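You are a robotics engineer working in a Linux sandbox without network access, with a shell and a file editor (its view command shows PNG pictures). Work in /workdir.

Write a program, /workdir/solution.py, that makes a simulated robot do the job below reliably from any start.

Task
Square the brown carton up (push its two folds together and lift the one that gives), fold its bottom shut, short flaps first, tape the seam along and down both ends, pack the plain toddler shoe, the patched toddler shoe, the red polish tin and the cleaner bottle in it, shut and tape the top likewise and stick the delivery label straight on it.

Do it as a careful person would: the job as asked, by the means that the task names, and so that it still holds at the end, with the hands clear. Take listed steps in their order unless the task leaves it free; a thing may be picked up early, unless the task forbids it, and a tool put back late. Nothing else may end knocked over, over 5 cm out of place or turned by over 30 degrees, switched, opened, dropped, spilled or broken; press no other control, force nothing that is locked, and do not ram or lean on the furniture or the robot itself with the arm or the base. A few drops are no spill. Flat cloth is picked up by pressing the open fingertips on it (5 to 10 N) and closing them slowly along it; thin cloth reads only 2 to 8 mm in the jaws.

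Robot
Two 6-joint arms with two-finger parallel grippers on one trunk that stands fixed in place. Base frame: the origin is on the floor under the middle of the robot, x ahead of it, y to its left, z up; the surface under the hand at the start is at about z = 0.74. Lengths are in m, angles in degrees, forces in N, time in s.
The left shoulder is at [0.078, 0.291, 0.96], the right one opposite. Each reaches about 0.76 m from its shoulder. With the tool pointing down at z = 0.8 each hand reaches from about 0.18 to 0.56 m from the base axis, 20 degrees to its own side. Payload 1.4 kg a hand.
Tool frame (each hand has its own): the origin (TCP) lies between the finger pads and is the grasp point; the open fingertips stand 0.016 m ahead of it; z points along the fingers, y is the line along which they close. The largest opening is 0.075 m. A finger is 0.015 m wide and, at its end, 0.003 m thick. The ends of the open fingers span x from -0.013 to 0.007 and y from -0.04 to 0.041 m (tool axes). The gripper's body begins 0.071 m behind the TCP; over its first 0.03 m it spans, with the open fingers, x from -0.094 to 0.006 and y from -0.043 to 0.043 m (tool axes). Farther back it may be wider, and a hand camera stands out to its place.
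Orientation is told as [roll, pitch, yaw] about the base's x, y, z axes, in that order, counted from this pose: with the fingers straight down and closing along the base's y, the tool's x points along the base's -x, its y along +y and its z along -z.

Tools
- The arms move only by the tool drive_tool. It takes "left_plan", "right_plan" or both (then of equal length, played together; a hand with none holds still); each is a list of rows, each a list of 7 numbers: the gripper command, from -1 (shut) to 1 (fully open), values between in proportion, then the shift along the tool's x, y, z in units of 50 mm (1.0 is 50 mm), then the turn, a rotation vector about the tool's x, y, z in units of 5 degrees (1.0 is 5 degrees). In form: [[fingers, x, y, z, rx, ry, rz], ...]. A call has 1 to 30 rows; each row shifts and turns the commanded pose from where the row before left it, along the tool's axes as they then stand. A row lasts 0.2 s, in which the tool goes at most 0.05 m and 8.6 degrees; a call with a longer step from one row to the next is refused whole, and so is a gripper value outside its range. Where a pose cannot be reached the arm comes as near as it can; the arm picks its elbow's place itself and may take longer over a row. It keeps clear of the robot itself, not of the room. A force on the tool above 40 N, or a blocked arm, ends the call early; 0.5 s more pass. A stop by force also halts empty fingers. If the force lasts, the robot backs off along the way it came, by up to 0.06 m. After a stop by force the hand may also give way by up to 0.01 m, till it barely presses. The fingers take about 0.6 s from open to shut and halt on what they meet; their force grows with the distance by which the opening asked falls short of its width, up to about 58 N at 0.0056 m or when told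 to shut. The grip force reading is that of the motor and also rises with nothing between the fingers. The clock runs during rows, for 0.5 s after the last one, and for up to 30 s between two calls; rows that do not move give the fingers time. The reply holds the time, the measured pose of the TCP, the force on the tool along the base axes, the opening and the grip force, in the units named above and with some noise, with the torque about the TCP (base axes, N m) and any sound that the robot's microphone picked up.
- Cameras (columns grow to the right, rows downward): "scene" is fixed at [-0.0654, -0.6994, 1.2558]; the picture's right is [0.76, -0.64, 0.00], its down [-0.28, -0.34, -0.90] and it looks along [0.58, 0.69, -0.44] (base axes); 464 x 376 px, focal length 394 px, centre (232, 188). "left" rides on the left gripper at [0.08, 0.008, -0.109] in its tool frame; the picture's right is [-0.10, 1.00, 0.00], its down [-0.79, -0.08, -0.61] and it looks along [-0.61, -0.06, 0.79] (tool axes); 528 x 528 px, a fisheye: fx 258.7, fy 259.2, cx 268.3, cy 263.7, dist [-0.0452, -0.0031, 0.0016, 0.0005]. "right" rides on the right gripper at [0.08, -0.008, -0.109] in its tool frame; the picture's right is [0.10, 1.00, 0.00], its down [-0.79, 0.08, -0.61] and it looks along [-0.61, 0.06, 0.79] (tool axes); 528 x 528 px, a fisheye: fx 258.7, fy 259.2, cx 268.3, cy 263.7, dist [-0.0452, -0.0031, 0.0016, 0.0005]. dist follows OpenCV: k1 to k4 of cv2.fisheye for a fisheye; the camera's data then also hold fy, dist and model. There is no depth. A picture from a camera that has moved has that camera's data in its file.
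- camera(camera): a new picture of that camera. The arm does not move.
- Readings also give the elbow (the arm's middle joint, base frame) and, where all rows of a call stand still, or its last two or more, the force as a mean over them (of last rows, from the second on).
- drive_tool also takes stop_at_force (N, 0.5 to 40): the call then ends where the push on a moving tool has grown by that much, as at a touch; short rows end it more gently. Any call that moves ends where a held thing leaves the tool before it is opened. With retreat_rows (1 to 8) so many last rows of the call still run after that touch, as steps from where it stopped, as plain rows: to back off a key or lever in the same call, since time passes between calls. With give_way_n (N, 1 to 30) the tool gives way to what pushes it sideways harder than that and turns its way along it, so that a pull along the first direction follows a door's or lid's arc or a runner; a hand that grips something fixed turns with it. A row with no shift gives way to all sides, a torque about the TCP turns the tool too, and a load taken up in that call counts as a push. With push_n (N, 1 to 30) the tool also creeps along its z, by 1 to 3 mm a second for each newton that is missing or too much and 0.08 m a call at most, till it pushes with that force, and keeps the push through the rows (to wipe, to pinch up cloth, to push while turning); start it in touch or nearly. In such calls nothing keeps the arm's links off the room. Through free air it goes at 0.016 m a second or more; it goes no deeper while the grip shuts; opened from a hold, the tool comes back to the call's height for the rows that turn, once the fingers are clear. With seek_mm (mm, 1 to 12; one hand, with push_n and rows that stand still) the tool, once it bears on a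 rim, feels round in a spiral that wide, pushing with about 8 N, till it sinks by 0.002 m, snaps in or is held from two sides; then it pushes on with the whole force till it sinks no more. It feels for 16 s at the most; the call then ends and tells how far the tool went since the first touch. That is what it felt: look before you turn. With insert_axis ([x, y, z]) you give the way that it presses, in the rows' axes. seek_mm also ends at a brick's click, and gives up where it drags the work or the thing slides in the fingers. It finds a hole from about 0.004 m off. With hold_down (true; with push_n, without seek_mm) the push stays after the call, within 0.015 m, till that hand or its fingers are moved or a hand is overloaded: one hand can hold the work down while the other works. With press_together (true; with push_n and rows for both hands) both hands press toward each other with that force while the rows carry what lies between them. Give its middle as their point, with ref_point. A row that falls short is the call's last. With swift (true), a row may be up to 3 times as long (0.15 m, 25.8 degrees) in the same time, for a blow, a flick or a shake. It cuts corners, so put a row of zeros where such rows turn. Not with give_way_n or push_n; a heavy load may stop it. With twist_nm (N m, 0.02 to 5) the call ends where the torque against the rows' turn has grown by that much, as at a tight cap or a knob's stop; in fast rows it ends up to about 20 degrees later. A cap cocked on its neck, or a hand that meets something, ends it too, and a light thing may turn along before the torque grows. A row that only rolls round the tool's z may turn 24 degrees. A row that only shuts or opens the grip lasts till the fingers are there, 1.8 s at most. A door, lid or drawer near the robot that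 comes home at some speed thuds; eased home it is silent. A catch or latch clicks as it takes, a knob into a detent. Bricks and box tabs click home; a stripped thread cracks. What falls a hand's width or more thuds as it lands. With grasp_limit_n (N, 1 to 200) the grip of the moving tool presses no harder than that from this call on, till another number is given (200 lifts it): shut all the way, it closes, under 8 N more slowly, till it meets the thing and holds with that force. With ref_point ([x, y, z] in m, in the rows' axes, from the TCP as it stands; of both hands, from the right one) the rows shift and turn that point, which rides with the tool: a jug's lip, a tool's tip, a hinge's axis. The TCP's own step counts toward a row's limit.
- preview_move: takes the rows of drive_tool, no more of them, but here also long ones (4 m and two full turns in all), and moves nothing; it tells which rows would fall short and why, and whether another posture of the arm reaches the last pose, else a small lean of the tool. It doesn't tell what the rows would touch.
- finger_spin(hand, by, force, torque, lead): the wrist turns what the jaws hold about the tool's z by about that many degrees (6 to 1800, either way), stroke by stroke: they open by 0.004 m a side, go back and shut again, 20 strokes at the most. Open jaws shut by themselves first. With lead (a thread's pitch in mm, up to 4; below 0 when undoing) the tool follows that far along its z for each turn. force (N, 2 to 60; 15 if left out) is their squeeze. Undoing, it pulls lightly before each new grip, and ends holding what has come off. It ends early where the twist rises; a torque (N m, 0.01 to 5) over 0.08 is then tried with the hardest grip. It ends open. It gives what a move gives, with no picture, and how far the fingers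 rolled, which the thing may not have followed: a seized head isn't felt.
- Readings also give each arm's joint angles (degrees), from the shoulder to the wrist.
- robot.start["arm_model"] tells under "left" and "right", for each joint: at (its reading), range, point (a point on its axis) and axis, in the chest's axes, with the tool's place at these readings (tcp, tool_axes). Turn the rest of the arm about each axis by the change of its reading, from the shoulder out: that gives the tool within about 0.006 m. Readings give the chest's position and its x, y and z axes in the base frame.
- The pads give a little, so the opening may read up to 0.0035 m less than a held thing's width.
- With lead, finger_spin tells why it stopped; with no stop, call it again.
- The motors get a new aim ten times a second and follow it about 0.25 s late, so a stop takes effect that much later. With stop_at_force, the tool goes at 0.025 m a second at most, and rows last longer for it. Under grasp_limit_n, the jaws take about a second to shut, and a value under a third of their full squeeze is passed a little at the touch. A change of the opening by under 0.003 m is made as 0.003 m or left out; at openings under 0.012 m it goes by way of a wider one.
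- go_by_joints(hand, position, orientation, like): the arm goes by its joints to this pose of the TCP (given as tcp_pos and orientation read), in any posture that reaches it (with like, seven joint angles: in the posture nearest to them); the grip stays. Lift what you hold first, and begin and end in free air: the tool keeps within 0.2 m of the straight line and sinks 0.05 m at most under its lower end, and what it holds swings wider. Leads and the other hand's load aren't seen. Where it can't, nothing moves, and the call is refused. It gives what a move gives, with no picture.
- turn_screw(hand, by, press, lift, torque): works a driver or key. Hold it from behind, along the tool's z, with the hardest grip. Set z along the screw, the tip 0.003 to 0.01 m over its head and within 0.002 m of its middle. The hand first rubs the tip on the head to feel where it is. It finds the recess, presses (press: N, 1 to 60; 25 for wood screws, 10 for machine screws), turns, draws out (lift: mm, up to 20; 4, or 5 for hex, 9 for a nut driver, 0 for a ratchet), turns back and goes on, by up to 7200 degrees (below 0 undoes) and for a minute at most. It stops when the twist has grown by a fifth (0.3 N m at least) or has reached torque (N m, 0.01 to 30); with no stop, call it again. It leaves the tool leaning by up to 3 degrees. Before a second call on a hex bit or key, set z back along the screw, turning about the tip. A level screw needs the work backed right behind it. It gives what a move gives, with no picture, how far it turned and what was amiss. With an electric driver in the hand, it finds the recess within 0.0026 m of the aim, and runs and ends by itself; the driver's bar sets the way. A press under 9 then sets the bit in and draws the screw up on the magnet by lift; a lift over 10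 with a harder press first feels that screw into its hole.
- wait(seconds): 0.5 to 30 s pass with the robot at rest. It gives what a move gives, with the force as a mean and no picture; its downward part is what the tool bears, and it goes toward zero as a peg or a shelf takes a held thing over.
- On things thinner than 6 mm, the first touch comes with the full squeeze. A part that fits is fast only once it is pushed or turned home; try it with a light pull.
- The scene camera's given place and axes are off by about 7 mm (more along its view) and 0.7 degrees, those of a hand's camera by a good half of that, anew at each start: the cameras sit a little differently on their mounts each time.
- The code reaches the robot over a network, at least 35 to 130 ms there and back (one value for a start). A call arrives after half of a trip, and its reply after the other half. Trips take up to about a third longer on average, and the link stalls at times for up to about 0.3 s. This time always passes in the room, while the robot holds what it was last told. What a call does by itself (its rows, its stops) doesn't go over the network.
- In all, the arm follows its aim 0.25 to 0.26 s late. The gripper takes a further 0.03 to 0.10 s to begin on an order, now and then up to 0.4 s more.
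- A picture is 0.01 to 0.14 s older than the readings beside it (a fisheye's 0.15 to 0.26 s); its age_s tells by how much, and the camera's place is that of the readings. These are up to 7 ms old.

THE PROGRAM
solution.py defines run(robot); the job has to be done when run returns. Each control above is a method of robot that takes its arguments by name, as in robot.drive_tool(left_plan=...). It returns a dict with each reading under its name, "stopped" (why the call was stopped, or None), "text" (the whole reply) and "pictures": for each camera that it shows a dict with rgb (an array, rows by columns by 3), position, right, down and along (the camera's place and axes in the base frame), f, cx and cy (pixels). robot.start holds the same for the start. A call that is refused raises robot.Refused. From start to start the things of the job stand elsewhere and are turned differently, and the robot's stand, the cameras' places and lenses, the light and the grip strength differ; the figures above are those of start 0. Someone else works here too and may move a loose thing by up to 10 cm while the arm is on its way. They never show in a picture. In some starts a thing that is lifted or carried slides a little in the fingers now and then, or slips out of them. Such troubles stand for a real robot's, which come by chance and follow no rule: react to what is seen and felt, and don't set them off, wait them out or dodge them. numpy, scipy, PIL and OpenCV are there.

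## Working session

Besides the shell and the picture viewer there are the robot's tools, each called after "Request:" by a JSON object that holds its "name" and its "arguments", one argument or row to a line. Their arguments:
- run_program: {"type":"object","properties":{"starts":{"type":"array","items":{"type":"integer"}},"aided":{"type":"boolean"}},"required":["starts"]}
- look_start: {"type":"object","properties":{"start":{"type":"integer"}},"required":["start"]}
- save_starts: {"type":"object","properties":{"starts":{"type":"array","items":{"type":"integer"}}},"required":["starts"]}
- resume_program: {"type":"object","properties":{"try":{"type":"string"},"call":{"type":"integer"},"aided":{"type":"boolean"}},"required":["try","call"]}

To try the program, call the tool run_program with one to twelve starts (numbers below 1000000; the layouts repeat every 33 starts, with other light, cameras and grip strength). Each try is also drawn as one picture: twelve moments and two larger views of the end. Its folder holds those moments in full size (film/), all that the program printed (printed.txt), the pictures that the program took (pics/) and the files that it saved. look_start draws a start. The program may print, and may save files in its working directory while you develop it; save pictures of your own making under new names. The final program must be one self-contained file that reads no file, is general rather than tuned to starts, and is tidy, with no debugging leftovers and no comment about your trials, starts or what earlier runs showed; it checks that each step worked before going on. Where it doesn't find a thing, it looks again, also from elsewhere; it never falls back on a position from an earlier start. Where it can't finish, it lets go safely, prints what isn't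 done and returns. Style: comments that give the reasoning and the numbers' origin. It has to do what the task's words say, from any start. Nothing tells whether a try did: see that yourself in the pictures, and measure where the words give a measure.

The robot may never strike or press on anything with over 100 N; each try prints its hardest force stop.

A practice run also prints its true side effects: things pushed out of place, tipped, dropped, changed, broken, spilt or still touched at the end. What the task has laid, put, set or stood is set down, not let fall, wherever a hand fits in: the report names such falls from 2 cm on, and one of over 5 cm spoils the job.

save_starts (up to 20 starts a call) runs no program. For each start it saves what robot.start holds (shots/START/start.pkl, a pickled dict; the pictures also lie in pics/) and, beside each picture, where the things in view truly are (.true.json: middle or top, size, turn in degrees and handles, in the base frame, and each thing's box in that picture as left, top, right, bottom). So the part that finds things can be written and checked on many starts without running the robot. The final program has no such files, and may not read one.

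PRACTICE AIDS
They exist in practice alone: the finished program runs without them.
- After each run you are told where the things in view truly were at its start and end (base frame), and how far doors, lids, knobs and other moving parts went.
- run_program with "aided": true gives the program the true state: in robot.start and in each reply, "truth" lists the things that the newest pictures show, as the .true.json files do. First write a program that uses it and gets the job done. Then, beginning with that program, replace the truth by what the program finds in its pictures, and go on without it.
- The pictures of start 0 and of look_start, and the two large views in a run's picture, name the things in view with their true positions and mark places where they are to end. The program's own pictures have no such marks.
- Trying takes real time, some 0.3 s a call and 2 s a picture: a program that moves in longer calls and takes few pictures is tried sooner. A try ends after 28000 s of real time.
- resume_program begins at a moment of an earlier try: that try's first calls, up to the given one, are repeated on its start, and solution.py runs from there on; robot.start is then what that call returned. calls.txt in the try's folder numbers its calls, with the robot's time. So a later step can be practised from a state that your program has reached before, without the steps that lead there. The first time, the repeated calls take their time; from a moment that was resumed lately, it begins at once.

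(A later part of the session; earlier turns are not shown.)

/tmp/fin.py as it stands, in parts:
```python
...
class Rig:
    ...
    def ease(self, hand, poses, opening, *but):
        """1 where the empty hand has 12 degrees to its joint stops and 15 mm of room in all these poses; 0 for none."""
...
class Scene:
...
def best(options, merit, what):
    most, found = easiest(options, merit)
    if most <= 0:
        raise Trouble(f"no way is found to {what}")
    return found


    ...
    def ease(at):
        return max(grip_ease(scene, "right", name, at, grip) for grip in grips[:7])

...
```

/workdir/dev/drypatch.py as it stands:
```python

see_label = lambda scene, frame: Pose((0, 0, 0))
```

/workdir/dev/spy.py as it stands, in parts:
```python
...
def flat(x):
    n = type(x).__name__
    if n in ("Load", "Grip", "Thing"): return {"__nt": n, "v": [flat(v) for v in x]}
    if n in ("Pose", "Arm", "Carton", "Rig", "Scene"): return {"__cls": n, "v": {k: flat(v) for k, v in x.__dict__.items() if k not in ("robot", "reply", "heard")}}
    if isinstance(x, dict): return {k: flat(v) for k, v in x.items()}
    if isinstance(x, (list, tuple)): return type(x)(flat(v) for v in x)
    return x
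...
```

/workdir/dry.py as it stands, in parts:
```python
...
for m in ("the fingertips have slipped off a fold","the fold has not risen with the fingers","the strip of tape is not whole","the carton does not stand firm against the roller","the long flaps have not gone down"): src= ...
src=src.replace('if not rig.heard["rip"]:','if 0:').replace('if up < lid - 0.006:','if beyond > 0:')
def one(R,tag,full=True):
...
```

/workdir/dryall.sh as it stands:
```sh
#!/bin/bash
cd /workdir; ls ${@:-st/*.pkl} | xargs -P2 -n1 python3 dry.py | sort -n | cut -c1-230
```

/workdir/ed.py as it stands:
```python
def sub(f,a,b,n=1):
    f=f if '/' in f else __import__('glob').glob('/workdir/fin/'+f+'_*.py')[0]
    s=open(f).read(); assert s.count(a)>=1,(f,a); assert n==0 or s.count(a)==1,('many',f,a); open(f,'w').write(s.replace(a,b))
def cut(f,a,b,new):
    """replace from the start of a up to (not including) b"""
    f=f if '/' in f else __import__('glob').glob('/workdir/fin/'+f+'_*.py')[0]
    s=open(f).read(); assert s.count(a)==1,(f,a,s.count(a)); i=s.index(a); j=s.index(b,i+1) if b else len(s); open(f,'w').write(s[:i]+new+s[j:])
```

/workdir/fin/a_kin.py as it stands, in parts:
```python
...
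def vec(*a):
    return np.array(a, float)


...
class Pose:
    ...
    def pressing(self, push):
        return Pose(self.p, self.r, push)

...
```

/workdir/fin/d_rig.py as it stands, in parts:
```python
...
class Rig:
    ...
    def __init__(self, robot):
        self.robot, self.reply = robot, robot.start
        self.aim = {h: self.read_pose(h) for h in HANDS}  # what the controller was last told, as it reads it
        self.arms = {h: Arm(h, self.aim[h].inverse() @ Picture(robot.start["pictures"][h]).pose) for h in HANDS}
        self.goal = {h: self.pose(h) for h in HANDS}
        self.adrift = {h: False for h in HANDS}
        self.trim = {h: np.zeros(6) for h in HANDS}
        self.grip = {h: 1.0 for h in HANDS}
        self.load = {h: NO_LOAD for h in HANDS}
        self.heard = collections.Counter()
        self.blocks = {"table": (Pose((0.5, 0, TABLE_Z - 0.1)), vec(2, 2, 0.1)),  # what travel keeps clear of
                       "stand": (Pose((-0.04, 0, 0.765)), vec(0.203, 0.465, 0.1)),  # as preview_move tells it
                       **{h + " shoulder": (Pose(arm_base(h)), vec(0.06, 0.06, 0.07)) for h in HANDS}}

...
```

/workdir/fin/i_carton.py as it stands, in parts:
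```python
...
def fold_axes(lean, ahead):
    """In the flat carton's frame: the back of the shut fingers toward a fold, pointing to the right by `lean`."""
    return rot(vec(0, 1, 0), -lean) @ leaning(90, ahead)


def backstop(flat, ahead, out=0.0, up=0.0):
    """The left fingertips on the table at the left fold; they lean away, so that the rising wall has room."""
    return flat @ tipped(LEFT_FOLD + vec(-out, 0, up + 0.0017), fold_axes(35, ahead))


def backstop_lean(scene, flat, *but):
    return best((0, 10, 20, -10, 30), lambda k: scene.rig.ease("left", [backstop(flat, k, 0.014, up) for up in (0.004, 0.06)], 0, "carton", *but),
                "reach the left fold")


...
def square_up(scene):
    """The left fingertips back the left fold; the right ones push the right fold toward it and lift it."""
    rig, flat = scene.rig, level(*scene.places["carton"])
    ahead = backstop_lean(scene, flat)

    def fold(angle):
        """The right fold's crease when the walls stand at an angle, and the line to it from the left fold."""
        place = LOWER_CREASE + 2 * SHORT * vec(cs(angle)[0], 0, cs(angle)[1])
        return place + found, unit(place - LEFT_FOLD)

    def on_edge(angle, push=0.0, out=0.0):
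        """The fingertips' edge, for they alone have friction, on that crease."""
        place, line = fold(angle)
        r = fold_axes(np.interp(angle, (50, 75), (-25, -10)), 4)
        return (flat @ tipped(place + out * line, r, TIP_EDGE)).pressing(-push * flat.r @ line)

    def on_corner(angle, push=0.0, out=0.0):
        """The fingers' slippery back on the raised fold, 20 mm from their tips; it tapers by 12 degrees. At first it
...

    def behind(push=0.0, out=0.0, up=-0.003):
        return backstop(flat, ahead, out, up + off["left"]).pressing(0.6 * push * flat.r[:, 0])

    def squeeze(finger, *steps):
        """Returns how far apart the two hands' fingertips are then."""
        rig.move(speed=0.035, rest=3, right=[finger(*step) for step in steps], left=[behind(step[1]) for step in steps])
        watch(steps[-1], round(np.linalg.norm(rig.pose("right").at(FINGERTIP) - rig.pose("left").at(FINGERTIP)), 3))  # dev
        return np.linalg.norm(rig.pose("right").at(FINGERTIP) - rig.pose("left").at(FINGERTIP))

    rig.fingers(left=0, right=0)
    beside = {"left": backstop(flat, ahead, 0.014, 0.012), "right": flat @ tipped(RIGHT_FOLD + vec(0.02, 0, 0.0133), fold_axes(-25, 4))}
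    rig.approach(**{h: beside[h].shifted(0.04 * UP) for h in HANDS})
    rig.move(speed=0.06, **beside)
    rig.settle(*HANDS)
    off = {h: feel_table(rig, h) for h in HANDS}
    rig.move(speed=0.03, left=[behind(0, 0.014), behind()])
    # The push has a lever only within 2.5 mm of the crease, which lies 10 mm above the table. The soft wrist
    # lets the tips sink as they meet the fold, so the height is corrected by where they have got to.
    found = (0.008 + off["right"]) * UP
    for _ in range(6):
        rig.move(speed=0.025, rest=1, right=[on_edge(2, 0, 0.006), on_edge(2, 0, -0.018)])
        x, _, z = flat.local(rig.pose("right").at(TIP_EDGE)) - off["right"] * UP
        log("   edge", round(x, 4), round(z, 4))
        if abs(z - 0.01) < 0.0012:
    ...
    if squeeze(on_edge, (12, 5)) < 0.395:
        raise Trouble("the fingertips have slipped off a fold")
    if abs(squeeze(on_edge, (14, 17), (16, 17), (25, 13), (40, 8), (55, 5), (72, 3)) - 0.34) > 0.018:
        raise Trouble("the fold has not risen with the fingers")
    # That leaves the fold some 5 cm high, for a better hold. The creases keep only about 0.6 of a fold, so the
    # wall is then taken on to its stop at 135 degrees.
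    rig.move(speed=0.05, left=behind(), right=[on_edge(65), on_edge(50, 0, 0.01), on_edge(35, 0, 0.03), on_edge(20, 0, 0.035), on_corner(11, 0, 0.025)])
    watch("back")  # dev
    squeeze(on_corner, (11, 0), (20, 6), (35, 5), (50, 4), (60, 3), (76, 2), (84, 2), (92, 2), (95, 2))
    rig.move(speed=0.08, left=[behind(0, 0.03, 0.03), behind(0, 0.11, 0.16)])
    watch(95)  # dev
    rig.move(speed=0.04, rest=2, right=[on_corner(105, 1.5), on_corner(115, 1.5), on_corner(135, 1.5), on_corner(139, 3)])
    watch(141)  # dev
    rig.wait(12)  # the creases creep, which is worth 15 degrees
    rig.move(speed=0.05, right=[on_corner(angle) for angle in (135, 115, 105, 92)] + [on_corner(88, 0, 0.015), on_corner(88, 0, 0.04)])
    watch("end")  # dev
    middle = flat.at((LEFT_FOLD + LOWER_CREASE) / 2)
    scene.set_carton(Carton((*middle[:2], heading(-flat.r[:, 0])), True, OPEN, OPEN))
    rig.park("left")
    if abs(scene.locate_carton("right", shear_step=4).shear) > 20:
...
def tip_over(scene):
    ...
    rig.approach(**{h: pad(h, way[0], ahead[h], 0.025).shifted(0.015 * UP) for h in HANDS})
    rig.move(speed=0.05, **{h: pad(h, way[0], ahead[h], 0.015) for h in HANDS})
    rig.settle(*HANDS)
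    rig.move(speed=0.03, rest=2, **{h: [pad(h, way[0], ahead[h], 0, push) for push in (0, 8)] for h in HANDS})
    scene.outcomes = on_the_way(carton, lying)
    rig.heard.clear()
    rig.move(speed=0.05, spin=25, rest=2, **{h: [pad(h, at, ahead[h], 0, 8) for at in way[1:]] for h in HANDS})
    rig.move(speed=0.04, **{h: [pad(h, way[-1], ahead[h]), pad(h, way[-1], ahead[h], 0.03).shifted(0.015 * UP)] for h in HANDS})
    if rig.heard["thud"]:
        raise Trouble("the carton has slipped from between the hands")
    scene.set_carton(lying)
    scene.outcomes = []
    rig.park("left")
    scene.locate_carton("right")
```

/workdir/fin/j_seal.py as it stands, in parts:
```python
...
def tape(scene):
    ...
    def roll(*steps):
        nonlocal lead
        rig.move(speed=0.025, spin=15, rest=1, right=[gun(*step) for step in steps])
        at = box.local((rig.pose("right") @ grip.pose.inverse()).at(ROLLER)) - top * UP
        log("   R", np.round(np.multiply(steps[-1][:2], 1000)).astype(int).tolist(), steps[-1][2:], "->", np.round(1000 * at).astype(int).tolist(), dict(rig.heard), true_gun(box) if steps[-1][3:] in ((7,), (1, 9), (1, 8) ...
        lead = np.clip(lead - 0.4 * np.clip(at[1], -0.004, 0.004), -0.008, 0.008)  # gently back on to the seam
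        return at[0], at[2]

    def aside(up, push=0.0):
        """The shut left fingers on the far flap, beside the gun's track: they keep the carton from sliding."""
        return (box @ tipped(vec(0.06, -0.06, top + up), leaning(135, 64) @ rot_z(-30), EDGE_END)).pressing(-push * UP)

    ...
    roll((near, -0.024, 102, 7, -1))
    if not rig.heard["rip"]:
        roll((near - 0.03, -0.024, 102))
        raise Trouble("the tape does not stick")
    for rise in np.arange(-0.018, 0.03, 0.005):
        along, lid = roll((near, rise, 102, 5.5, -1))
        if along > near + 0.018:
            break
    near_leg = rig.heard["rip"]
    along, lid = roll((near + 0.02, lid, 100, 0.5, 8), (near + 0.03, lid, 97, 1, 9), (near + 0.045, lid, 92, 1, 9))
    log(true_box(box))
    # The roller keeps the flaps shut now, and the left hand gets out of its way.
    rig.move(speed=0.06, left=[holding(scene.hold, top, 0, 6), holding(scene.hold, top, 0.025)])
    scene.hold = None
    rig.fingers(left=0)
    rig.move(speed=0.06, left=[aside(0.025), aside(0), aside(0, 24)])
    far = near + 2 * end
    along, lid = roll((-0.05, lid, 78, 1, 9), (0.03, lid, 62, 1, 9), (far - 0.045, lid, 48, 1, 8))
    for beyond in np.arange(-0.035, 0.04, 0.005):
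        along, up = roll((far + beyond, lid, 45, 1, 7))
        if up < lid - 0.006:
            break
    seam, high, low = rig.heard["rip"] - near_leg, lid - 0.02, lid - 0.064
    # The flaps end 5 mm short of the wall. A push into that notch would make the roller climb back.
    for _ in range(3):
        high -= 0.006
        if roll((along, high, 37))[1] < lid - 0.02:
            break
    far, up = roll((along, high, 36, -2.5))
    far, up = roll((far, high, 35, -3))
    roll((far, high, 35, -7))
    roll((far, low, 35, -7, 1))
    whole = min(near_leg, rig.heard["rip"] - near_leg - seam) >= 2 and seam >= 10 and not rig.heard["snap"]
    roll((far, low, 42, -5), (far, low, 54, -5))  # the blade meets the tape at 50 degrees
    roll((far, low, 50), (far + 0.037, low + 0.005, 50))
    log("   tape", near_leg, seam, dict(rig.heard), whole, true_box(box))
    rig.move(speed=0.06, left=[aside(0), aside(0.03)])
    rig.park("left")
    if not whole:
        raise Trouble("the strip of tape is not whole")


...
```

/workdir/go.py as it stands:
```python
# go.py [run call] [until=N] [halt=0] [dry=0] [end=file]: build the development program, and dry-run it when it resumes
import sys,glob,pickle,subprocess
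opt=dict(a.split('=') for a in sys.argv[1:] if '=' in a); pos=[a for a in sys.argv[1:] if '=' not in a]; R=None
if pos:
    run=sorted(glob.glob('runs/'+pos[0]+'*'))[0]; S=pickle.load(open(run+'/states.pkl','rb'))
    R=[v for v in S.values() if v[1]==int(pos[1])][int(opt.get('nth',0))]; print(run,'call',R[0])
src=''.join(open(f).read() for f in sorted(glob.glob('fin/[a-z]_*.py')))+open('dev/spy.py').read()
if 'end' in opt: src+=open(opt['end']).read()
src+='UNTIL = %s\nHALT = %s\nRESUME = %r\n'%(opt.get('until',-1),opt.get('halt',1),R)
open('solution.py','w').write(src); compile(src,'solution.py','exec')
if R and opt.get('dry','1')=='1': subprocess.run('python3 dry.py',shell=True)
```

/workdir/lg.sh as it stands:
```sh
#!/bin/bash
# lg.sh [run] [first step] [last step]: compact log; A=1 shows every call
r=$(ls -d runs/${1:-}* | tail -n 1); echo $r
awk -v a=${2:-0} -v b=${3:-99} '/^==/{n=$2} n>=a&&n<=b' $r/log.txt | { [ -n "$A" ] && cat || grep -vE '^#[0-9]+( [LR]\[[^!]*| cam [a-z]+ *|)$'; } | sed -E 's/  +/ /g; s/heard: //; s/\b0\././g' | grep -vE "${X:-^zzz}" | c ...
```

View /workdir/v/m1.png

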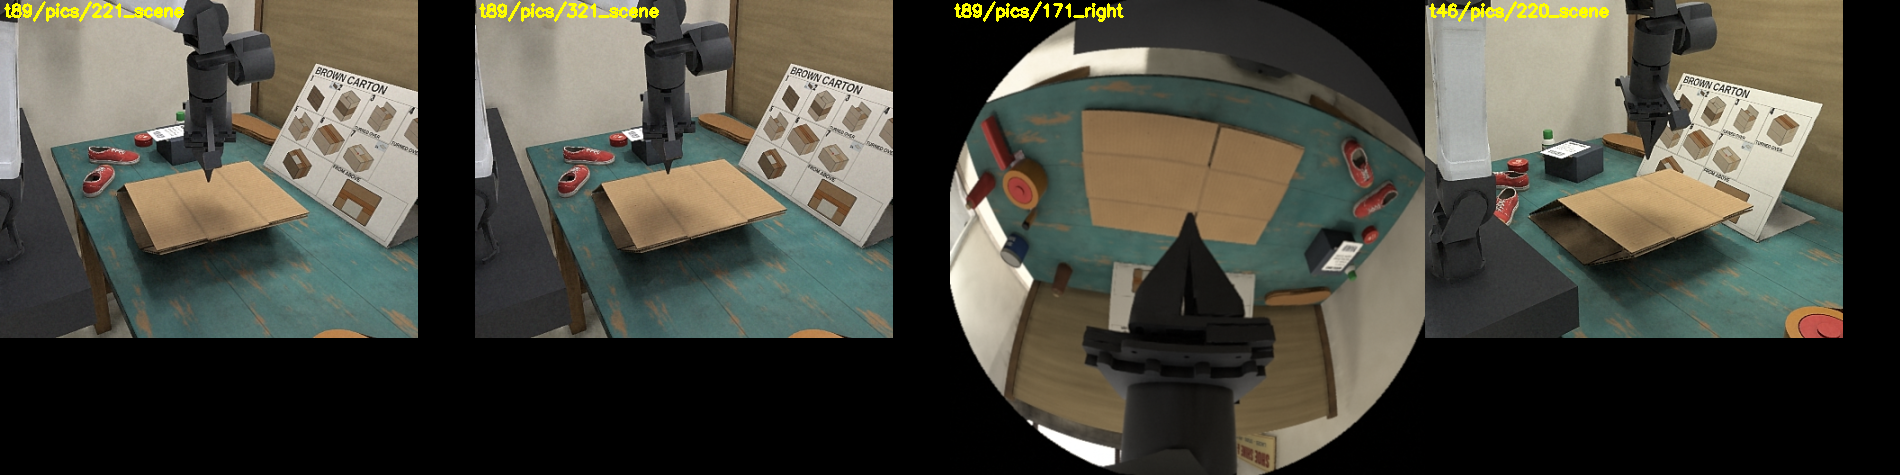

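```bash
cd /workdir && cp -r fin fin_117 && python3 - <<'EOF'
from ed import sub,cut
# sounds as an ordered list
sub('d','self.heard = collections.Counter()','self.heard = []')
sub('d','''self.heard.update(re.findall(r"\\b(rip|snap|thud)\\b", self.reply["text"]))''','''self.heard += re.findall(r"\\b(rip|snap|thud)\\b", self.reply["text"])''')
sub('i','if rig.heard["thud"]:','if "thud" in rig.heard:')
sub('j','dict(rig.heard), true_gun','dict(collections.Counter(rig.heard)), true_gun')
sub('j','seam, dict(rig.heard), whole','seam, dict(collections.Counter(rig.heard)), whole')
sub('j','''    def aside(up, push=0.0):''','''    def rips():
        """The strip's length so far, in rips; a snap ends it."""
        return list(itertools.takewhile(lambda sound: sound != "snap", rig.heard)).count("rip")

    def aside(up, push=0.0):''')
sub('j','if not rig.heard["rip"]:','if not rips():')
sub('j','near_leg = rig.heard["rip"]','near_leg = rips()')
sub('j','seam, high, low = rig.heard["rip"] - near_leg, lid - 0.02, lid - 0.064','seam, high = rips() - near_leg, lid - 0.02')
cut('j','''    roll((far, high, 35, -7))
''','''    roll((far, low, 42, -5)''','''    # This leg is to be 5 cm long, like the first; the roller lags as much at its end as at its start.
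    low = lid - 0.059 - (roll((far, high, 35, -7))[1] - high)
    roll((far, low, 35, -7, 1))
    whole = min(near_leg, rips() - near_leg - seam) >= 2 and seam >= 10
''')
sub('/workdir/dry.py','''if not rig.heard["rip"]:''','if not rips():')
# backstop stays longer
sub('i','''def backstop(flat, ahead, out=0.0, up=0.0):''','''def backstop(flat, ahead, out=0.0, up=0.0, lean=35):''')
sub('i','''vec(-out, 0, up + 0.0017), fold_axes(35, ahead))''','''vec(-out, 0, up + 0.0017), fold_axes(lean, ahead))''')
sub('i','''    ahead = backstop_lean(scene, flat)

''','''    ahead = backstop_lean(scene, flat)
    # The wall clears the left hand up to 60 degrees more than that leans. Below about 100 degrees the creases'
    # spring can make the carton slide if the hand leaves, so it leans as far as there is room for.
    last = 60 + best((52, 46, 40, 35), lambda k: 2 * rig.ease("left", [backstop(flat, ahead, 0, 0.004, k)], 0, "carton"), "back the left fold")

''')
sub('i','''    def behind(push=0.0, out=0.0, up=-0.003):
        return backstop(flat, ahead, out, up + off["left"]).pressing(0.6 * push * flat.r[:, 0])
''','''    def behind(angle=0.0, push=0.0, out=0.0, up=-0.003):
        lean = np.interp(angle, (75, last), (35, last - 60))
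        return backstop(flat, ahead, out, up + off["left"], lean).pressing(0.6 * push * flat.r[:, 0])
''')
sub('i','left=[behind(step[1]) for step in steps]','left=[behind(*step) for step in steps]')
sub('i','left=[behind(0, 0.014), behind()]','left=[behind(out=0.014), behind()]')
sub('i','(84, 2), (92, 2), (95, 2))','(84, 2), (92, 2), (last, 2))')
sub('i','left=[behind(0, 0.03, 0.03), behind(0, 0.11, 0.16)]','left=[behind(last, 0, 0.04, 0.03), behind(0, 0, 0.11, 0.16)]')
sub('i','right=[on_corner(105, 1.5), on_corner(115, 1.5), on_corner(135, 1.5), on_corner(139, 3)]','right=[on_corner(angle, 1.5) for angle in np.linspace(last, 135, 4)] + [on_corner(139, 3)]')
EOF
grep -n "behind(" fin/i_carton.py | cut -c1-170; grep -n "watch" fin/i_carton.py; cat dry.py | head -20 | cut -c1-250; python3 go.py 117_start89 4 until=5
```

```text
266:    def behind(angle=0.0, push=0.0, out=0.0, up=-0.003):
272:        rig.move(speed=0.035, rest=3, right=[finger(*step) for step in steps], left=[behind(*step) for step in steps])
282:    rig.move(speed=0.03, left=[behind(out=0.014), behind()])
303:    rig.move(speed=0.05, left=behind(), right=[on_edge(65), on_edge(50, 0, 0.01), on_edge(35, 0, 0.03), on_edge(20, 0, 0.035), on_corner(11, 0, 0.025)])
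306:    rig.move(speed=0.08, left=[behind(last, 0, 0.04, 0.03), behind(0, 0, 0.11, 0.16)])
273:        watch(steps[-1], round(np.linalg.norm(rig.pose("right").at(FINGERTIP) - rig.pose("left").at(FINGERTIP)), 3))  # dev
304:    watch("back")  # dev
307:    watch(95)  # dev
309:    watch(141)  # dev
312:    watch("end")  # dev
# dry run of solution.py against an ideal robot, with the perception taken out: dry.py [state files or run dirs]
import pickle,sys,os,glob,time,numpy as np
src=open('/workdir/solution.py').read(); start0=pickle.load(open('/workdir/shots/0/start.pkl','rb'))
for m in ("the fingertips have slipped off a fold","the fold has not risen with the fingers","the strip of tape is not whole","the carton does not stand firm against the roller","the long flaps have not gone down"): src=src.replace('raise Trouble("%s
src=src.replace('if not rips():','if 0:').replace('if up < lid - 0.006:','if beyond > 0:')
def one(R,tag,full=True):
    os.makedirs('/tmp/dry/'+tag,exist_ok=True); os.chdir('/tmp/dry/'+tag); t0=time.time()
    ns={}; exec(compile(src,'/workdir/solution.py','exec'),ns); g=type('G',(),{})(); g.__dict__=ns
    if R: ns['RESUME']=R
    ns['DRY']=ns['HALT']=True; ns['print']=lambda *a,**k: (print(*a,**k) if k else None); ns.pop('dev_end',None)
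    old=g.unflat(pickle.loads(g.zlib.decompress(ns['RESUME'][2])))
    class Fake:
        class Refused(Exception): pass
        def __init__(s): s.r=dict(start0,text='',stopped=None,truth=None); s.P=dict(old.rig.aim); s.show(); s.start=s.r
        def show(s):
            for h in g.HANDS: s.r[h+'_tcp_pos']=s.P[h].p; s.r[h+'_orientation']=g.to_rpy(s.P[h].r)
            return s.r
        def camera(s,**k): return s.r
        def wait(s,**k): return s.r
        def go_by_joints(s,**k): return s.r
resume dry to step 5 1s over  near {} 
runs/117_start89 call 143
```

Request:
{"name": "resume_program", "arguments": {
  "try": "117_start89",
  "call": 143,
  "aided": true
}}

```text
start 89: the program ran to its end; ended at 327 s after 38 calls; force stops 0; side effects: none; picture: runs/118_start89/film.png
truly, at the start (base frame, m): plain toddler shoe middle [0.36, 0.184, 0.761], turned -121.0 degrees; brown carton inside top [0.36, -0.165, 0.828], turned -90.0 degrees; patched toddler shoe middle [0.335, 0.024, 0.761], turned -91.0 degrees; red polish tin middle [0.501, 0.014, 0.752], turned 118.0 degrees; cleaner bottle middle [0.586, -0.053, 0.784], turned -37.0 degrees; delivery label middle [0.515, 0.135, 0.815], turned -90.0 degrees; brown carton left bottom flap middle [0.315, -0.13, 0.749], turned to 0.0 degrees (shut 90.0, open 0.0); brown carton front bottom flap middle [0.311, -0.165, 0.742], turned to 0.0 degrees (shut 90.0, open 0.0); brown carton left wall middle [0.41, -0.13, 0.749], turned to 2.0 degrees (shut 90.0, open 0.0); brown carton back bottom flap middle [0.311, -0.335, 0.752], turned to 0.0 degrees (shut 90.0, open 0.0); brown carton left top flap middle [0.505, -0.13, 0.749], turned to 0.0 degrees (shut 90.0, open 0.0); brown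 carton front top flap middle [0.509, -0.165, 0.742], turned to 0.0 degrees (shut 90.0, open 0.0); brown carton back wall middle [0.41, -0.335, 0.752], turned to 178.0 degrees (shut 90.0, open 0.0); brown carton right bottom flap middle [0.315, -0.37, 0.745], turned to -0.0 degrees (shut 90.0, open 0.0); label feeder middle [0.541, 0.135, 0.777], turned -90.0 degrees; brown carton right wall middle [0.41, -0.37, 0.745], turned to 2.0 degrees (shut 90.0, open 0.0)
truly, at the end (base frame, m): brown carton middle [0.432, -0.189, 0.742], turned -95.0 degrees; plain toddler shoe middle [0.36, 0.184, 0.761], turned -121.0 degrees; brown carton inside top [0.383, -0.185, 0.828], turned -95.0 degrees; patched toddler shoe middle [0.289, 0.069, 0.761], turned -34.0 degrees; red polish tin middle [0.477, 0.265, 0.752], turned 45.0 degrees; cleaner bottle middle [0.594, 0.244, 0.784], turned -92.0 degrees; delivery label middle [0.515, 0.135, 0.815], turned -90.0 degrees; brown carton right bottom flap middle [0.328, -0.298, 0.828], turned to 0.1 degrees (shut 90.0, open 0.0); brown carton right wall middle [0.423, -0.305, 0.829], turned to 93.3 degrees (shut 90.0, open 0.0); brown carton back bottom flap middle [0.335, -0.171, 0.915], turned to 0.0 degrees (shut 90.0, open 0.0); brown carton back wall middle [0.433, -0.179, 0.915], turned to 86.7 degrees (shut 90.0, open 0.0); brown carton right top flap middle [0.518, -0.313, 0.828], turned to -0.0 degrees (shut 90.0, open 0.0); brown carton back top flap middle [0.532, -0.187, 0.915], turned to 0.0 degrees (shut 90.0, open 0.0); brown carton front bottom flap middle [0.334, -0.181, 0.742], turned to 0.6 degrees (shut 90.0, open 0.0); brown carton left bottom flap middle [0.348, -0.055, 0.828], turned to 0.0 degrees (shut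 90.0, open 0.0); brown carton left wall middle [0.442, -0.062, 0.828], turned to 93.3 degrees (shut 90.0, open 0.0)
truly, parts that move: brown carton left bottom flap turns from 90 (shut) to 0 (open) degrees: 0 at the start, 0 to 0 on the way, 0 at the end; brown carton front bottom flap turns from 90 (shut) to 0 (open) degrees: 0 at the start, 0 to 0.7 on the way, 0.6 at the end; brown carton left wall turns from 90 (shut) to 0 (open) degrees: 2 at the start, 2 to 135 on the way, 93.3 at the end; brown carton back bottom flap turns from 90 (shut) to 0 (open) degrees: 0 at the start, 0 to 0 on the way, 0 at the end; brown carton left top flap turns from 90 (shut) to 0 (open) degrees: 0 at the start, 0 to 0 on the way, 0 at the end; brown carton front top flap turns from 90 (shut) to 0 (open) degrees: 0 at the start, 0 to 0.4 on the way, 0.4 at the end; brown carton back wall turns from 90 (shut) to 0 (open) degrees: 178 at the start, 45 to 178 on the way, 86.7 at the end; brown carton right bottom flap turns from 90 (shut) to 0 (open) degrees: -0 at the start, -0 to 0.1 on the way, 0.1 at the end
```

```bash
cd /workdir && A=1 W=170 ./lg.sh 118 4 5 | grep -vE '^#[0-9]+ cam (left|right) *$' | sed -n '/edge/,$p' | tail -n +6
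```

```text
#158 L[428,-75,760] F[-2,11,9] o0 e[-1,12,-2] R[412,-478,796] F[-3,-1,1] o0 e[1,-14,-6]
#159 cam scene 
#160 L[428,-75,760] F[-3,11,9] o0 e[0,10,-1] R[415,-380,916] F[4,-6,4] o0 e[-2,-11,-1]
#161 L[428,-75,760] F[4,8,8] o0 e[0,10,-1] R[415,-367,921] F[4,-4,5] o0 e[-2,-8,-1]
#162 cam scene lew=72
 watch (72, 3) .337 [430, -193, 743] y-93 t1
#163 L[428,-74,760] F[2,6,7] o0 e[1,6,1] R[411,-503,774] F[-3,1,0] o0 e[-1,1,-1]
#164 cam scene lew=19
#165 L[428,-76,760] F[4,6,8] o0 e[0,7,0] R[418,-373,898] F[4,-3,2] o0 e[-1,-4,0]
#166 L[428,-73,758] F[1,7,7] o0 e[1,4,0] R[430,-261,907] F[-3,-4,0] o0 e[1,-3,3]
#167 cam scene lew=114
 watch (112, 2) .245 [431, -198, 745] y-96 t1
#168 L[435,34,915] F[0,-1,-2] o0 e[1,0,-3]
#169 cam scene lew=112
 watch 95 [433, -192, 742] y-94 t0
#170 R[432,-202,868] F[-1,-4,6] o0 e[-1,-10,13]
#171 cam scene lew=135
 watch 141 [432, -189, 742] y-94 t0
#173 R[423,-351,946] F[-1,0,-2] o0 e[0,1,-2]
#174 cam scene lew=93
#175 L[373,296,1188] F[2,-1,3] o0 e[2,-2,-1]
#176 R[291,-232,977] F[2,0,1] o0 e[0,0,0]
#179 R[359,-322,979] F[-2,1,-2] o0 e[-1,-1,0]
 carton .436 -.177 87 off 4 7 2 shear 4 q0.98
== 5 stand it bottom up call 181 t327 cpu1
```

```bash
cd /workdir && A=1 W=150 ./lg.sh 117_start81 4 4 | grep -vE '^#[0-9]+ cam' | grep -v "best " | sed -n '7,22p'; echo; grep -h -A0 "edge" runs/11[47]_*/log.txt | awk '{printf "%s/%s ", $2*1000,$3*1000}'
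```

```text
#107 L[437,-49,763] F[-4,2,1] o0 e[0,1,0] R[426,-512,771] F[-6,5,1] o0 e[-1,0,1]
#108 L[435,-50,751] F[-2,2,4] o0 e[-2,0,3]
#109 L[435,-50,761] F[2,1,-2] o0 e[-2,0,-3]
 table left -.0013
#110 R[426,-512,758] F[-3,3,4] o0 e[-1,0,3]
#111 R[426,-511,768] F[2,-2,-1] o0 e[-1,1,-2]
 table right -.002
#112 L[435,-58,751] F[-4,9,9] o0 e[-2,7,4]
#113 R[428,-483,765] F[3,-7,-1] o0 e[1,-7,-2]
 edge .1939 .0104
#114 R[432,-481,791] F[1,-6,-3] o0 e[4,-12,-6]
#115 L[436,-63,751] F[6,5,7] o0 e[-2,9,1] R[425,-466,800] F[-3,2,1] o0 e[1,-1,1]
TROUBLE the fingertips have slipped off a fold | square_up
#119 L[436,-71,757] F[3,2,8] o20 e[-1,1,6]
#120 R[424,-465,800] F[-5,2,0] o20 e[0,0,1]
#121 L[435,-60,782] F[0,-1,-4] o20 e[-3,1,-3]

250/0 0/0 194/8.2 0/0 193.8/11.2 0/0 265/0 0/0 196.8/8.4 0/0 196.5/9.6 0/0 210/0 0/0 193.7/10.9 0/0 170/0 0/0 195.8/8.1 0/0 195.6/9.3 0/0 155/0 0/0 197.8/7.6 0/0 197.7/10.4 0/0 265/0 0/0 192.2/8.8 0/0 192.2/10 0/0 170/0 0/0 197.3/8.4 0/0 197.4/9.5 0/0 315/0 0/0 196.4/8.5 0/0 196.2/10.5 0/0 210/0 0/0 194.6/10.5 0/0 255/0 0/0 196.7/8.9 0/0 205/0 0/0 193.8/9.1 0/0 165/0 0/0 194.1/10.6 0/0 196.9/8.5 0/0 197.2/9.4 0/0 215/0 0/0 189.5/10.7 0/0 250/0 0/0 196.6/10.7 0/0 265/0 0/0 194.5/10.3 0/0 350/0 0/0 193.9/10.4 0/0 191.9/11.3 0/0 192.2/8.9 0/0 305/0 0/0 195.8/10.2 0/0 240/0 0/0 199.1/7.1 0/0 199.7/10.3 0/0 205/0 0/0 198.7/8.9 0/0 160/0 0/0 196.8/9.8 0/0 245/0 0/0 194.2/9.2 0/0 305/0 0/0 190.2/11 0/0 205/0 0/0 195/9.2 0/0 220/0 0/0 195.8/8.6 0/0 195.3/9.9 0/0 194.8/8.4 0/0 195/10.7 0/0 193.3/9.5 
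```

```bash
cd /workdir
python3 go.py halt=0 until=5 && ./dryall.sh | tr '\n' ';' | sed 's/dry to step//g; s/near {}//g'; grep -h "back the left fold" /tmp/dry/*/log.txt | tr '\n' ' '; python3 go.py halt=0; python3 dry.py st/5.pkl
```

```text
0  5 3s over   ;1  5 3s over   ;2  5 2s over   ;3  5 2s over 4r:2.3  ;4  5 2s over 4r:1.2  ;5  5 3s over   ;6  5 2s over   ;7  5 2s over   ;8  5 2s over   ;9  5 2s over 4r:0.1  ;10  5 2s over   ;11  5 4s over   ;12  5 3s over   ;13  5 5s over   ;14  5 3s over 4r:0.1  ;15  5 4s over   ;16  5 2s over   ;17  5 3s over   ;18  5 2s over   ;19  5 3s over   ;21  5 2s over   ;31  5 4s over   ;   best back the left fold 52 2    best back the left fold 52 2    best back the left fold 46 2    best back the left fold 46 1.96    best back the left fold 46 2    best back the left fold 52 2    best back the left fold 52 2    best back the left fold 52 2    best back the left fold 52 2    best back the left fold 52 1.02    best back the left fold 52 2    best back the left fold 52 2    best back the left fold 52 2    best back the left fold 52 2    best back the left fold 52 2    best back the left fold 52 2    best back the left fold 52 2    best back the left fold 52 1.46    best back the left fold 46 1.23    best back the left fold 46 2    best back the left fold 52 2    best back the left fold 52 2    best back the left fold 52 1.77 5 dry to step 23 24s over 23r:12.1 near {} 23:TROUBLE  the right hand cannot reach [0.254 0.09  0.873] | _command < _command < command < move < roll < tape
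```

Request:
{"name": "run_program", "arguments": {
  "starts": [90,91,92,93,94,95,96,97,98,118,112,102]
}}

```text
start 90: the program ran to its end; ended at 1351 s after 738 calls; force stops 0; side effects: none; picture: runs/119_start90/film.png
truly, at the start (base frame, m): brown carton middle [0.363, -0.149, 0.742], turned -90.0 degrees; plain toddler shoe middle [0.257, 0.205, 0.761], turned -22.0 degrees; brown carton inside top [0.313, -0.149, 0.828], turned -90.0 degrees; patched toddler shoe middle [0.367, 0.192, 0.761], turned 11.0 degrees; red polish tin middle [0.448, 0.038, 0.752], turned 34.0 degrees; cleaner bottle middle [0.606, 0.052, 0.784], turned -81.0 degrees; delivery label middle [0.515, 0.185, 0.815], turned -90.0 degrees; brown carton left bottom flap middle [0.268, -0.114, 0.749], turned to 0.0 degrees (shut 90.0, open 0.0); brown carton front bottom flap middle [0.264, -0.149, 0.742], turned to 0.0 degrees (shut 90.0, open 0.0); brown carton left wall middle [0.363, -0.114, 0.749], turned to 2.0 degrees (shut 90.0, open 0.0); brown carton back bottom flap middle [0.264, -0.319, 0.752], turned to 0.0 degrees (shut 90.0, open 0.0); brown carton left top flap middle [0.458, -0.114, 0.749], turned to 0.0 degrees (shut 90.0, open 0.0); brown carton back wall middle [0.363, -0.319, 0.752], turned to 178.0 degrees (shut 90.0, open 0.0); brown carton front top flap middle [0.462, -0.149, 0.742], turned to 0.0 degrees (shut 90.0, open 0.0); brown carton right bottom flap middle [0.268, -0.354, 0.745], turned to -0.0 degrees (shut 90.0, open 0.0); brown carton right wall middle [0.363, -0.354, 0.745], turned to 2.0 degrees (shut 90.0, open 0.0)
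truly, at the end (base frame, m): brown carton middle [0.49, -0.052, 0.797], turned -49.0 degrees; delivery label middle [0.387, -0.133, 0.855], turned -141.0 degrees; brown carton back top flap middle [0.387, -0.133, 0.853], turned to 90.2 degrees (shut 90.0, open 0.0); brown carton right top flap middle [0.475, -0.165, 0.848], turned to 91.6 degrees (shut 90.0, open 0.0); brown carton back wall middle [0.355, -0.161, 0.797], turned to 87.9 degrees (shut 90.0, open 0.0); brown carton right wall middle [0.502, -0.198, 0.797], turned to 92.1 degrees (shut 90.0, open 0.0); brown carton front top flap middle [0.457, -0.08, 0.853], turned to 90.2 degrees (shut 90.0, open 0.0)
truly, parts that move: brown carton left bottom flap turns from 90 (shut) to 0 (open) degrees: 0 at the start, 0 to 153.1 on the way, 89.7 at the end; brown carton front bottom flap turns from 90 (shut) to 0 (open) degrees: 0 at the start, -2.4 to 90.3 on the way, 90 at the end; brown carton left wall turns from 90 (shut) to 0 (open) degrees: 2 at the start, 2 to 135 on the way, 92.1 at the end; brown carton back bottom flap turns from 90 (shut) to 0 (open) degrees: 0 at the start, -10 to 90.4 on the way, 90 at the end; brown carton left top flap turns from 90 (shut) to 0 (open) degrees: 0 at the start, 0 to 145.5 on the way, 90 at the end; brown carton back wall turns from 90 (shut) to 0 (open) degrees: 178 at the start, 45 to 178 on the way, 87.9 at the end; brown carton front top flap turns from 90 (shut) to 0 (open) degrees: 0 at the start, -10.9 to 90.3 on the way, 90.2 at the end; brown carton right bottom flap turns from 90 (shut) to 0 (open) degrees: -0 at the start, -0 to 149.2 on the way, 89.7 at the end
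Trying to square the carton up: the fingertips have slipped off a fold

start 91: the program ran to its end; ended at 1267 s after 677 calls; force stops 0; side effects: none; picture: runs/119_start91/film.png
truly, at the start (base frame, m): brown carton middle [0.353, -0.082, 0.742], turned -95.0 degrees; plain toddler shoe middle [0.325, 0.304, 0.761], turned -122.0 degrees; brown carton inside top [0.304, -0.078, 0.828], turned -95.0 degrees; patched toddler shoe middle [0.328, 0.137, 0.761], turned -92.0 degrees; red polish tin middle [0.462, 0.143, 0.752], turned 175.0 degrees; cleaner bottle middle [0.54, 0.049, 0.784], turned 71.0 degrees; delivery label middle [0.471, 0.285, 0.815], turned -88.0 degrees; brown carton left bottom flap middle [0.262, -0.039, 0.749], turned to 0.0 degrees (shut 90.0, open 0.0); brown carton front bottom flap middle [0.255, -0.074, 0.742], turned to 0.0 degrees (shut 90.0, open 0.0); brown carton left wall middle [0.356, -0.047, 0.749], turned to 2.0 degrees (shut 90.0, open 0.0); label feeder middle [0.497, 0.286, 0.777], turned -88.0 degrees; brown carton left top flap middle [0.451, -0.056, 0.749], turned to 0.0 degrees (shut 90.0, open 0.0); brown carton back bottom flap middle [0.24, -0.243, 0.752], turned to 0.0 degrees (shut 90.0, open 0.0); brown carton front top flap middle [0.452, -0.091, 0.742], turned to 0.0 degrees (shut 90.0, open 0.0); brown carton back wall middle [0.338, -0.252, 0.752], turned to 178.0 degrees (shut 90.0, open 0.0); brown carton right bottom flap middle [0.241, -0.278, 0.745], turned to -0.0 degrees (shut 90.0, open 0.0)
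truly, at the end (base frame, m): brown carton middle [0.492, -0.047, 0.797], turned -48.0 degrees; delivery label middle [0.394, -0.129, 0.855], turned -137.0 degrees; brown carton back top flap middle [0.391, -0.129, 0.853], turned to 90.2 degrees (shut 90.0, open 0.0); brown carton right top flap middle [0.479, -0.16, 0.847], turned to 93.4 degrees (shut 90.0, open 0.0); label feeder middle [0.497, 0.286, 0.777], turned -88.0 degrees; brown carton back wall middle [0.358, -0.158, 0.797], turned to 87.9 degrees (shut 90.0, open 0.0); red tape gun middle [0.358, -0.487, 0.769], turned 17.0 degrees; brown carton right wall middle [0.506, -0.193, 0.797], turned to 92.1 degrees (shut 90.0, open 0.0); brown carton front top flap middle [0.46, -0.076, 0.853], turned to 90.2 degrees (shut 90.0, open 0.0)
truly, parts that move: brown carton left bottom flap turns from 90 (shut) to 0 (open) degrees: 0 at the start, 0 to 155.6 on the way, 89.7 at the end; brown carton front bottom flap turns from 90 (shut) to 0 (open) degrees: 0 at the start, -1.8 to 90.3 on the way, 90 at the end; brown carton left wall turns from 90 (shut) to 0 (open) degrees: 2 at the start, 2 to 135 on the way, 92.1 at the end; brown carton left top flap turns from 90 (shut) to 0 (open) degrees: 0 at the start, 0 to 143.9 on the way, 90 at the end; brown carton back bottom flap turns from 90 (shut) to 0 (open) degrees: 0 at the start, -9.9 to 90.3 on the way, 90 at the end; brown carton front top flap turns from 90 (shut) to 0 (open) degrees: 0 at the start, -12.2 to 90.3 on the way, 90.2 at the end; brown carton back wall turns from 90 (shut) to 0 (open) degrees: 178 at the start, 45 to 178 on the way, 87.9 at the end; brown carton right bottom flap turns from 90 (shut) to 0 (open) degrees: -0 at the start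, -0 to 146.9 on the way, 89.7 at the end

start 92: the program ran to its end; ended at 1282 s after 676 calls; force stops 0; side effects: none; picture: runs/119_start92/film.png
truly, at the start (base frame, m): plain toddler shoe middle [0.453, 0.263, 0.761], turned 113.0 degrees; brown carton inside top [0.441, -0.073, 0.828], turned -96.0 degrees; patched toddler shoe middle [0.448, 0.147, 0.761], turned -105.0 degrees; red polish tin middle [0.589, 0.124, 0.752], turned -74.0 degrees; cleaner bottle middle [0.707, 0.147, 0.784], turned 70.0 degrees; delivery label middle [0.603, 0.283, 0.815], turned -105.0 degrees; brown carton left bottom flap middle [0.399, -0.034, 0.749], turned to 0.0 degrees (shut 90.0, open 0.0); brown carton front bottom flap middle [0.392, -0.069, 0.742], turned to 0.0 degrees (shut 90.0, open 0.0); brown carton back bottom flap middle [0.375, -0.238, 0.752], turned to 0.0 degrees (shut 90.0, open 0.0); brown carton left wall middle [0.494, -0.043, 0.749], turned to 2.0 degrees (shut 90.0, open 0.0); brown carton right bottom flap middle [0.376, -0.273, 0.745], turned to -0.0 degrees (shut 90.0, open 0.0); brown carton back wall middle [0.474, -0.247, 0.752], turned to 178.0 degrees (shut 90.0, open 0.0); brown carton right wall middle [0.47, -0.282, 0.745], turned to 2.0 degrees (shut 90.0, open 0.0); brown carton left top flap middle [0.588, -0.052, 0.749], turned to 0.0 degrees (shut 90.0, open 0.0); brown carton front top flap middle [0.589, -0.088, 0.742], turned to 0.0 degrees (shut 90.0, open 0.0); label feeder middle [0.628, 0.276, 0.777], turned -105.0 degrees
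truly, at the end (base frame, m): brown carton inside top [0.425, -0.113, 0.748], turned -48.0 degrees; delivery label middle [0.387, -0.138, 0.855], turned -140.0 degrees; brown carton back top flap middle [0.389, -0.138, 0.853], turned to 90.2 degrees (shut 90.0, open 0.0); brown carton right top flap middle [0.477, -0.169, 0.847], turned to 92.4 degrees (shut 90.0, open 0.0); brown carton back wall middle [0.357, -0.166, 0.797], turned to 87.9 degrees (shut 90.0, open 0.0); brown carton front top flap middle [0.458, -0.084, 0.853], turned to 90.2 degrees (shut 90.0, open 0.0); brown carton right wall middle [0.504, -0.202, 0.797], turned to 92.1 degrees (shut 90.0, open 0.0)
truly, parts that move: brown carton left bottom flap turns from 90 (shut) to 0 (open) degrees: 0 at the start, 0 to 154.2 on the way, 89.7 at the end; brown carton front bottom flap turns from 90 (shut) to 0 (open) degrees: 0 at the start, -1.9 to 90.3 on the way, 90 at the end; brown carton back bottom flap turns from 90 (shut) to 0 (open) degrees: 0 at the start, -10.2 to 90.3 on the way, 90 at the end; brown carton left wall turns from 90 (shut) to 0 (open) degrees: 2 at the start, 2 to 135 on the way, 92.1 at the end; brown carton right bottom flap turns from 90 (shut) to 0 (open) degrees: -0 at the start, -0 to 144.5 on the way, 89.7 at the end; brown carton back wall turns from 90 (shut) to 0 (open) degrees: 178 at the start, 45 to 178 on the way, 87.9 at the end; brown carton right wall turns from 90 (shut) to 0 (open) degrees: 2 at the start, 2 to 135 on the way, 92.1 at the end; brown carton left top flap turns from 90 (shut) to 0 (open) degrees: 0 at the start, 0 to 144.2 on the way, 90 at the end

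start 93: the program ran to its end; ended at 1326 s after 692 calls; force stops 0; side effects: none; picture: runs/119_start93/film.png
truly, at the start (base frame, m): plain toddler shoe middle [0.423, 0.311, 0.761], turned -2.0 degrees; brown carton inside top [0.41, -0.055, 0.828], turned -87.0 degrees; patched toddler shoe middle [0.461, 0.158, 0.761], turned 94.0 degrees; red polish tin middle [0.656, 0.138, 0.752], turned 145.0 degrees; cleaner bottle middle [0.71, 0.018, 0.784], turned -1.0 degrees; delivery label middle [0.56, 0.287, 0.815], turned -57.0 degrees; brown carton left bottom flap middle [0.363, -0.022, 0.749], turned to 0.0 degrees (shut 90.0, open 0.0); brown carton front bottom flap middle [0.361, -0.057, 0.742], turned to 0.0 degrees (shut 90.0, open 0.0); brown carton back bottom flap middle [0.37, -0.227, 0.752], turned to 0.0 degrees (shut 90.0, open 0.0); brown carton left wall middle [0.458, -0.017, 0.749], turned to 2.0 degrees (shut 90.0, open 0.0); brown carton right bottom flap middle [0.375, -0.262, 0.745], turned to -0.0 degrees (shut 90.0, open 0.0); brown carton back wall middle [0.468, -0.222, 0.752], turned to 178.0 degrees (shut 90.0, open 0.0); brown carton right wall middle [0.47, -0.257, 0.745], turned to 2.0 degrees (shut 90.0, open 0.0); brown carton left top flap middle [0.553, -0.012, 0.749], turned to 0.0 degrees (shut 90.0, open 0.0); brown carton front top flap middle [0.558, -0.047, 0.742], turned to 0.0 degrees (shut 90.0, open 0.0); label feeder middle [0.582, 0.302, 0.777], turned -57.0 degrees
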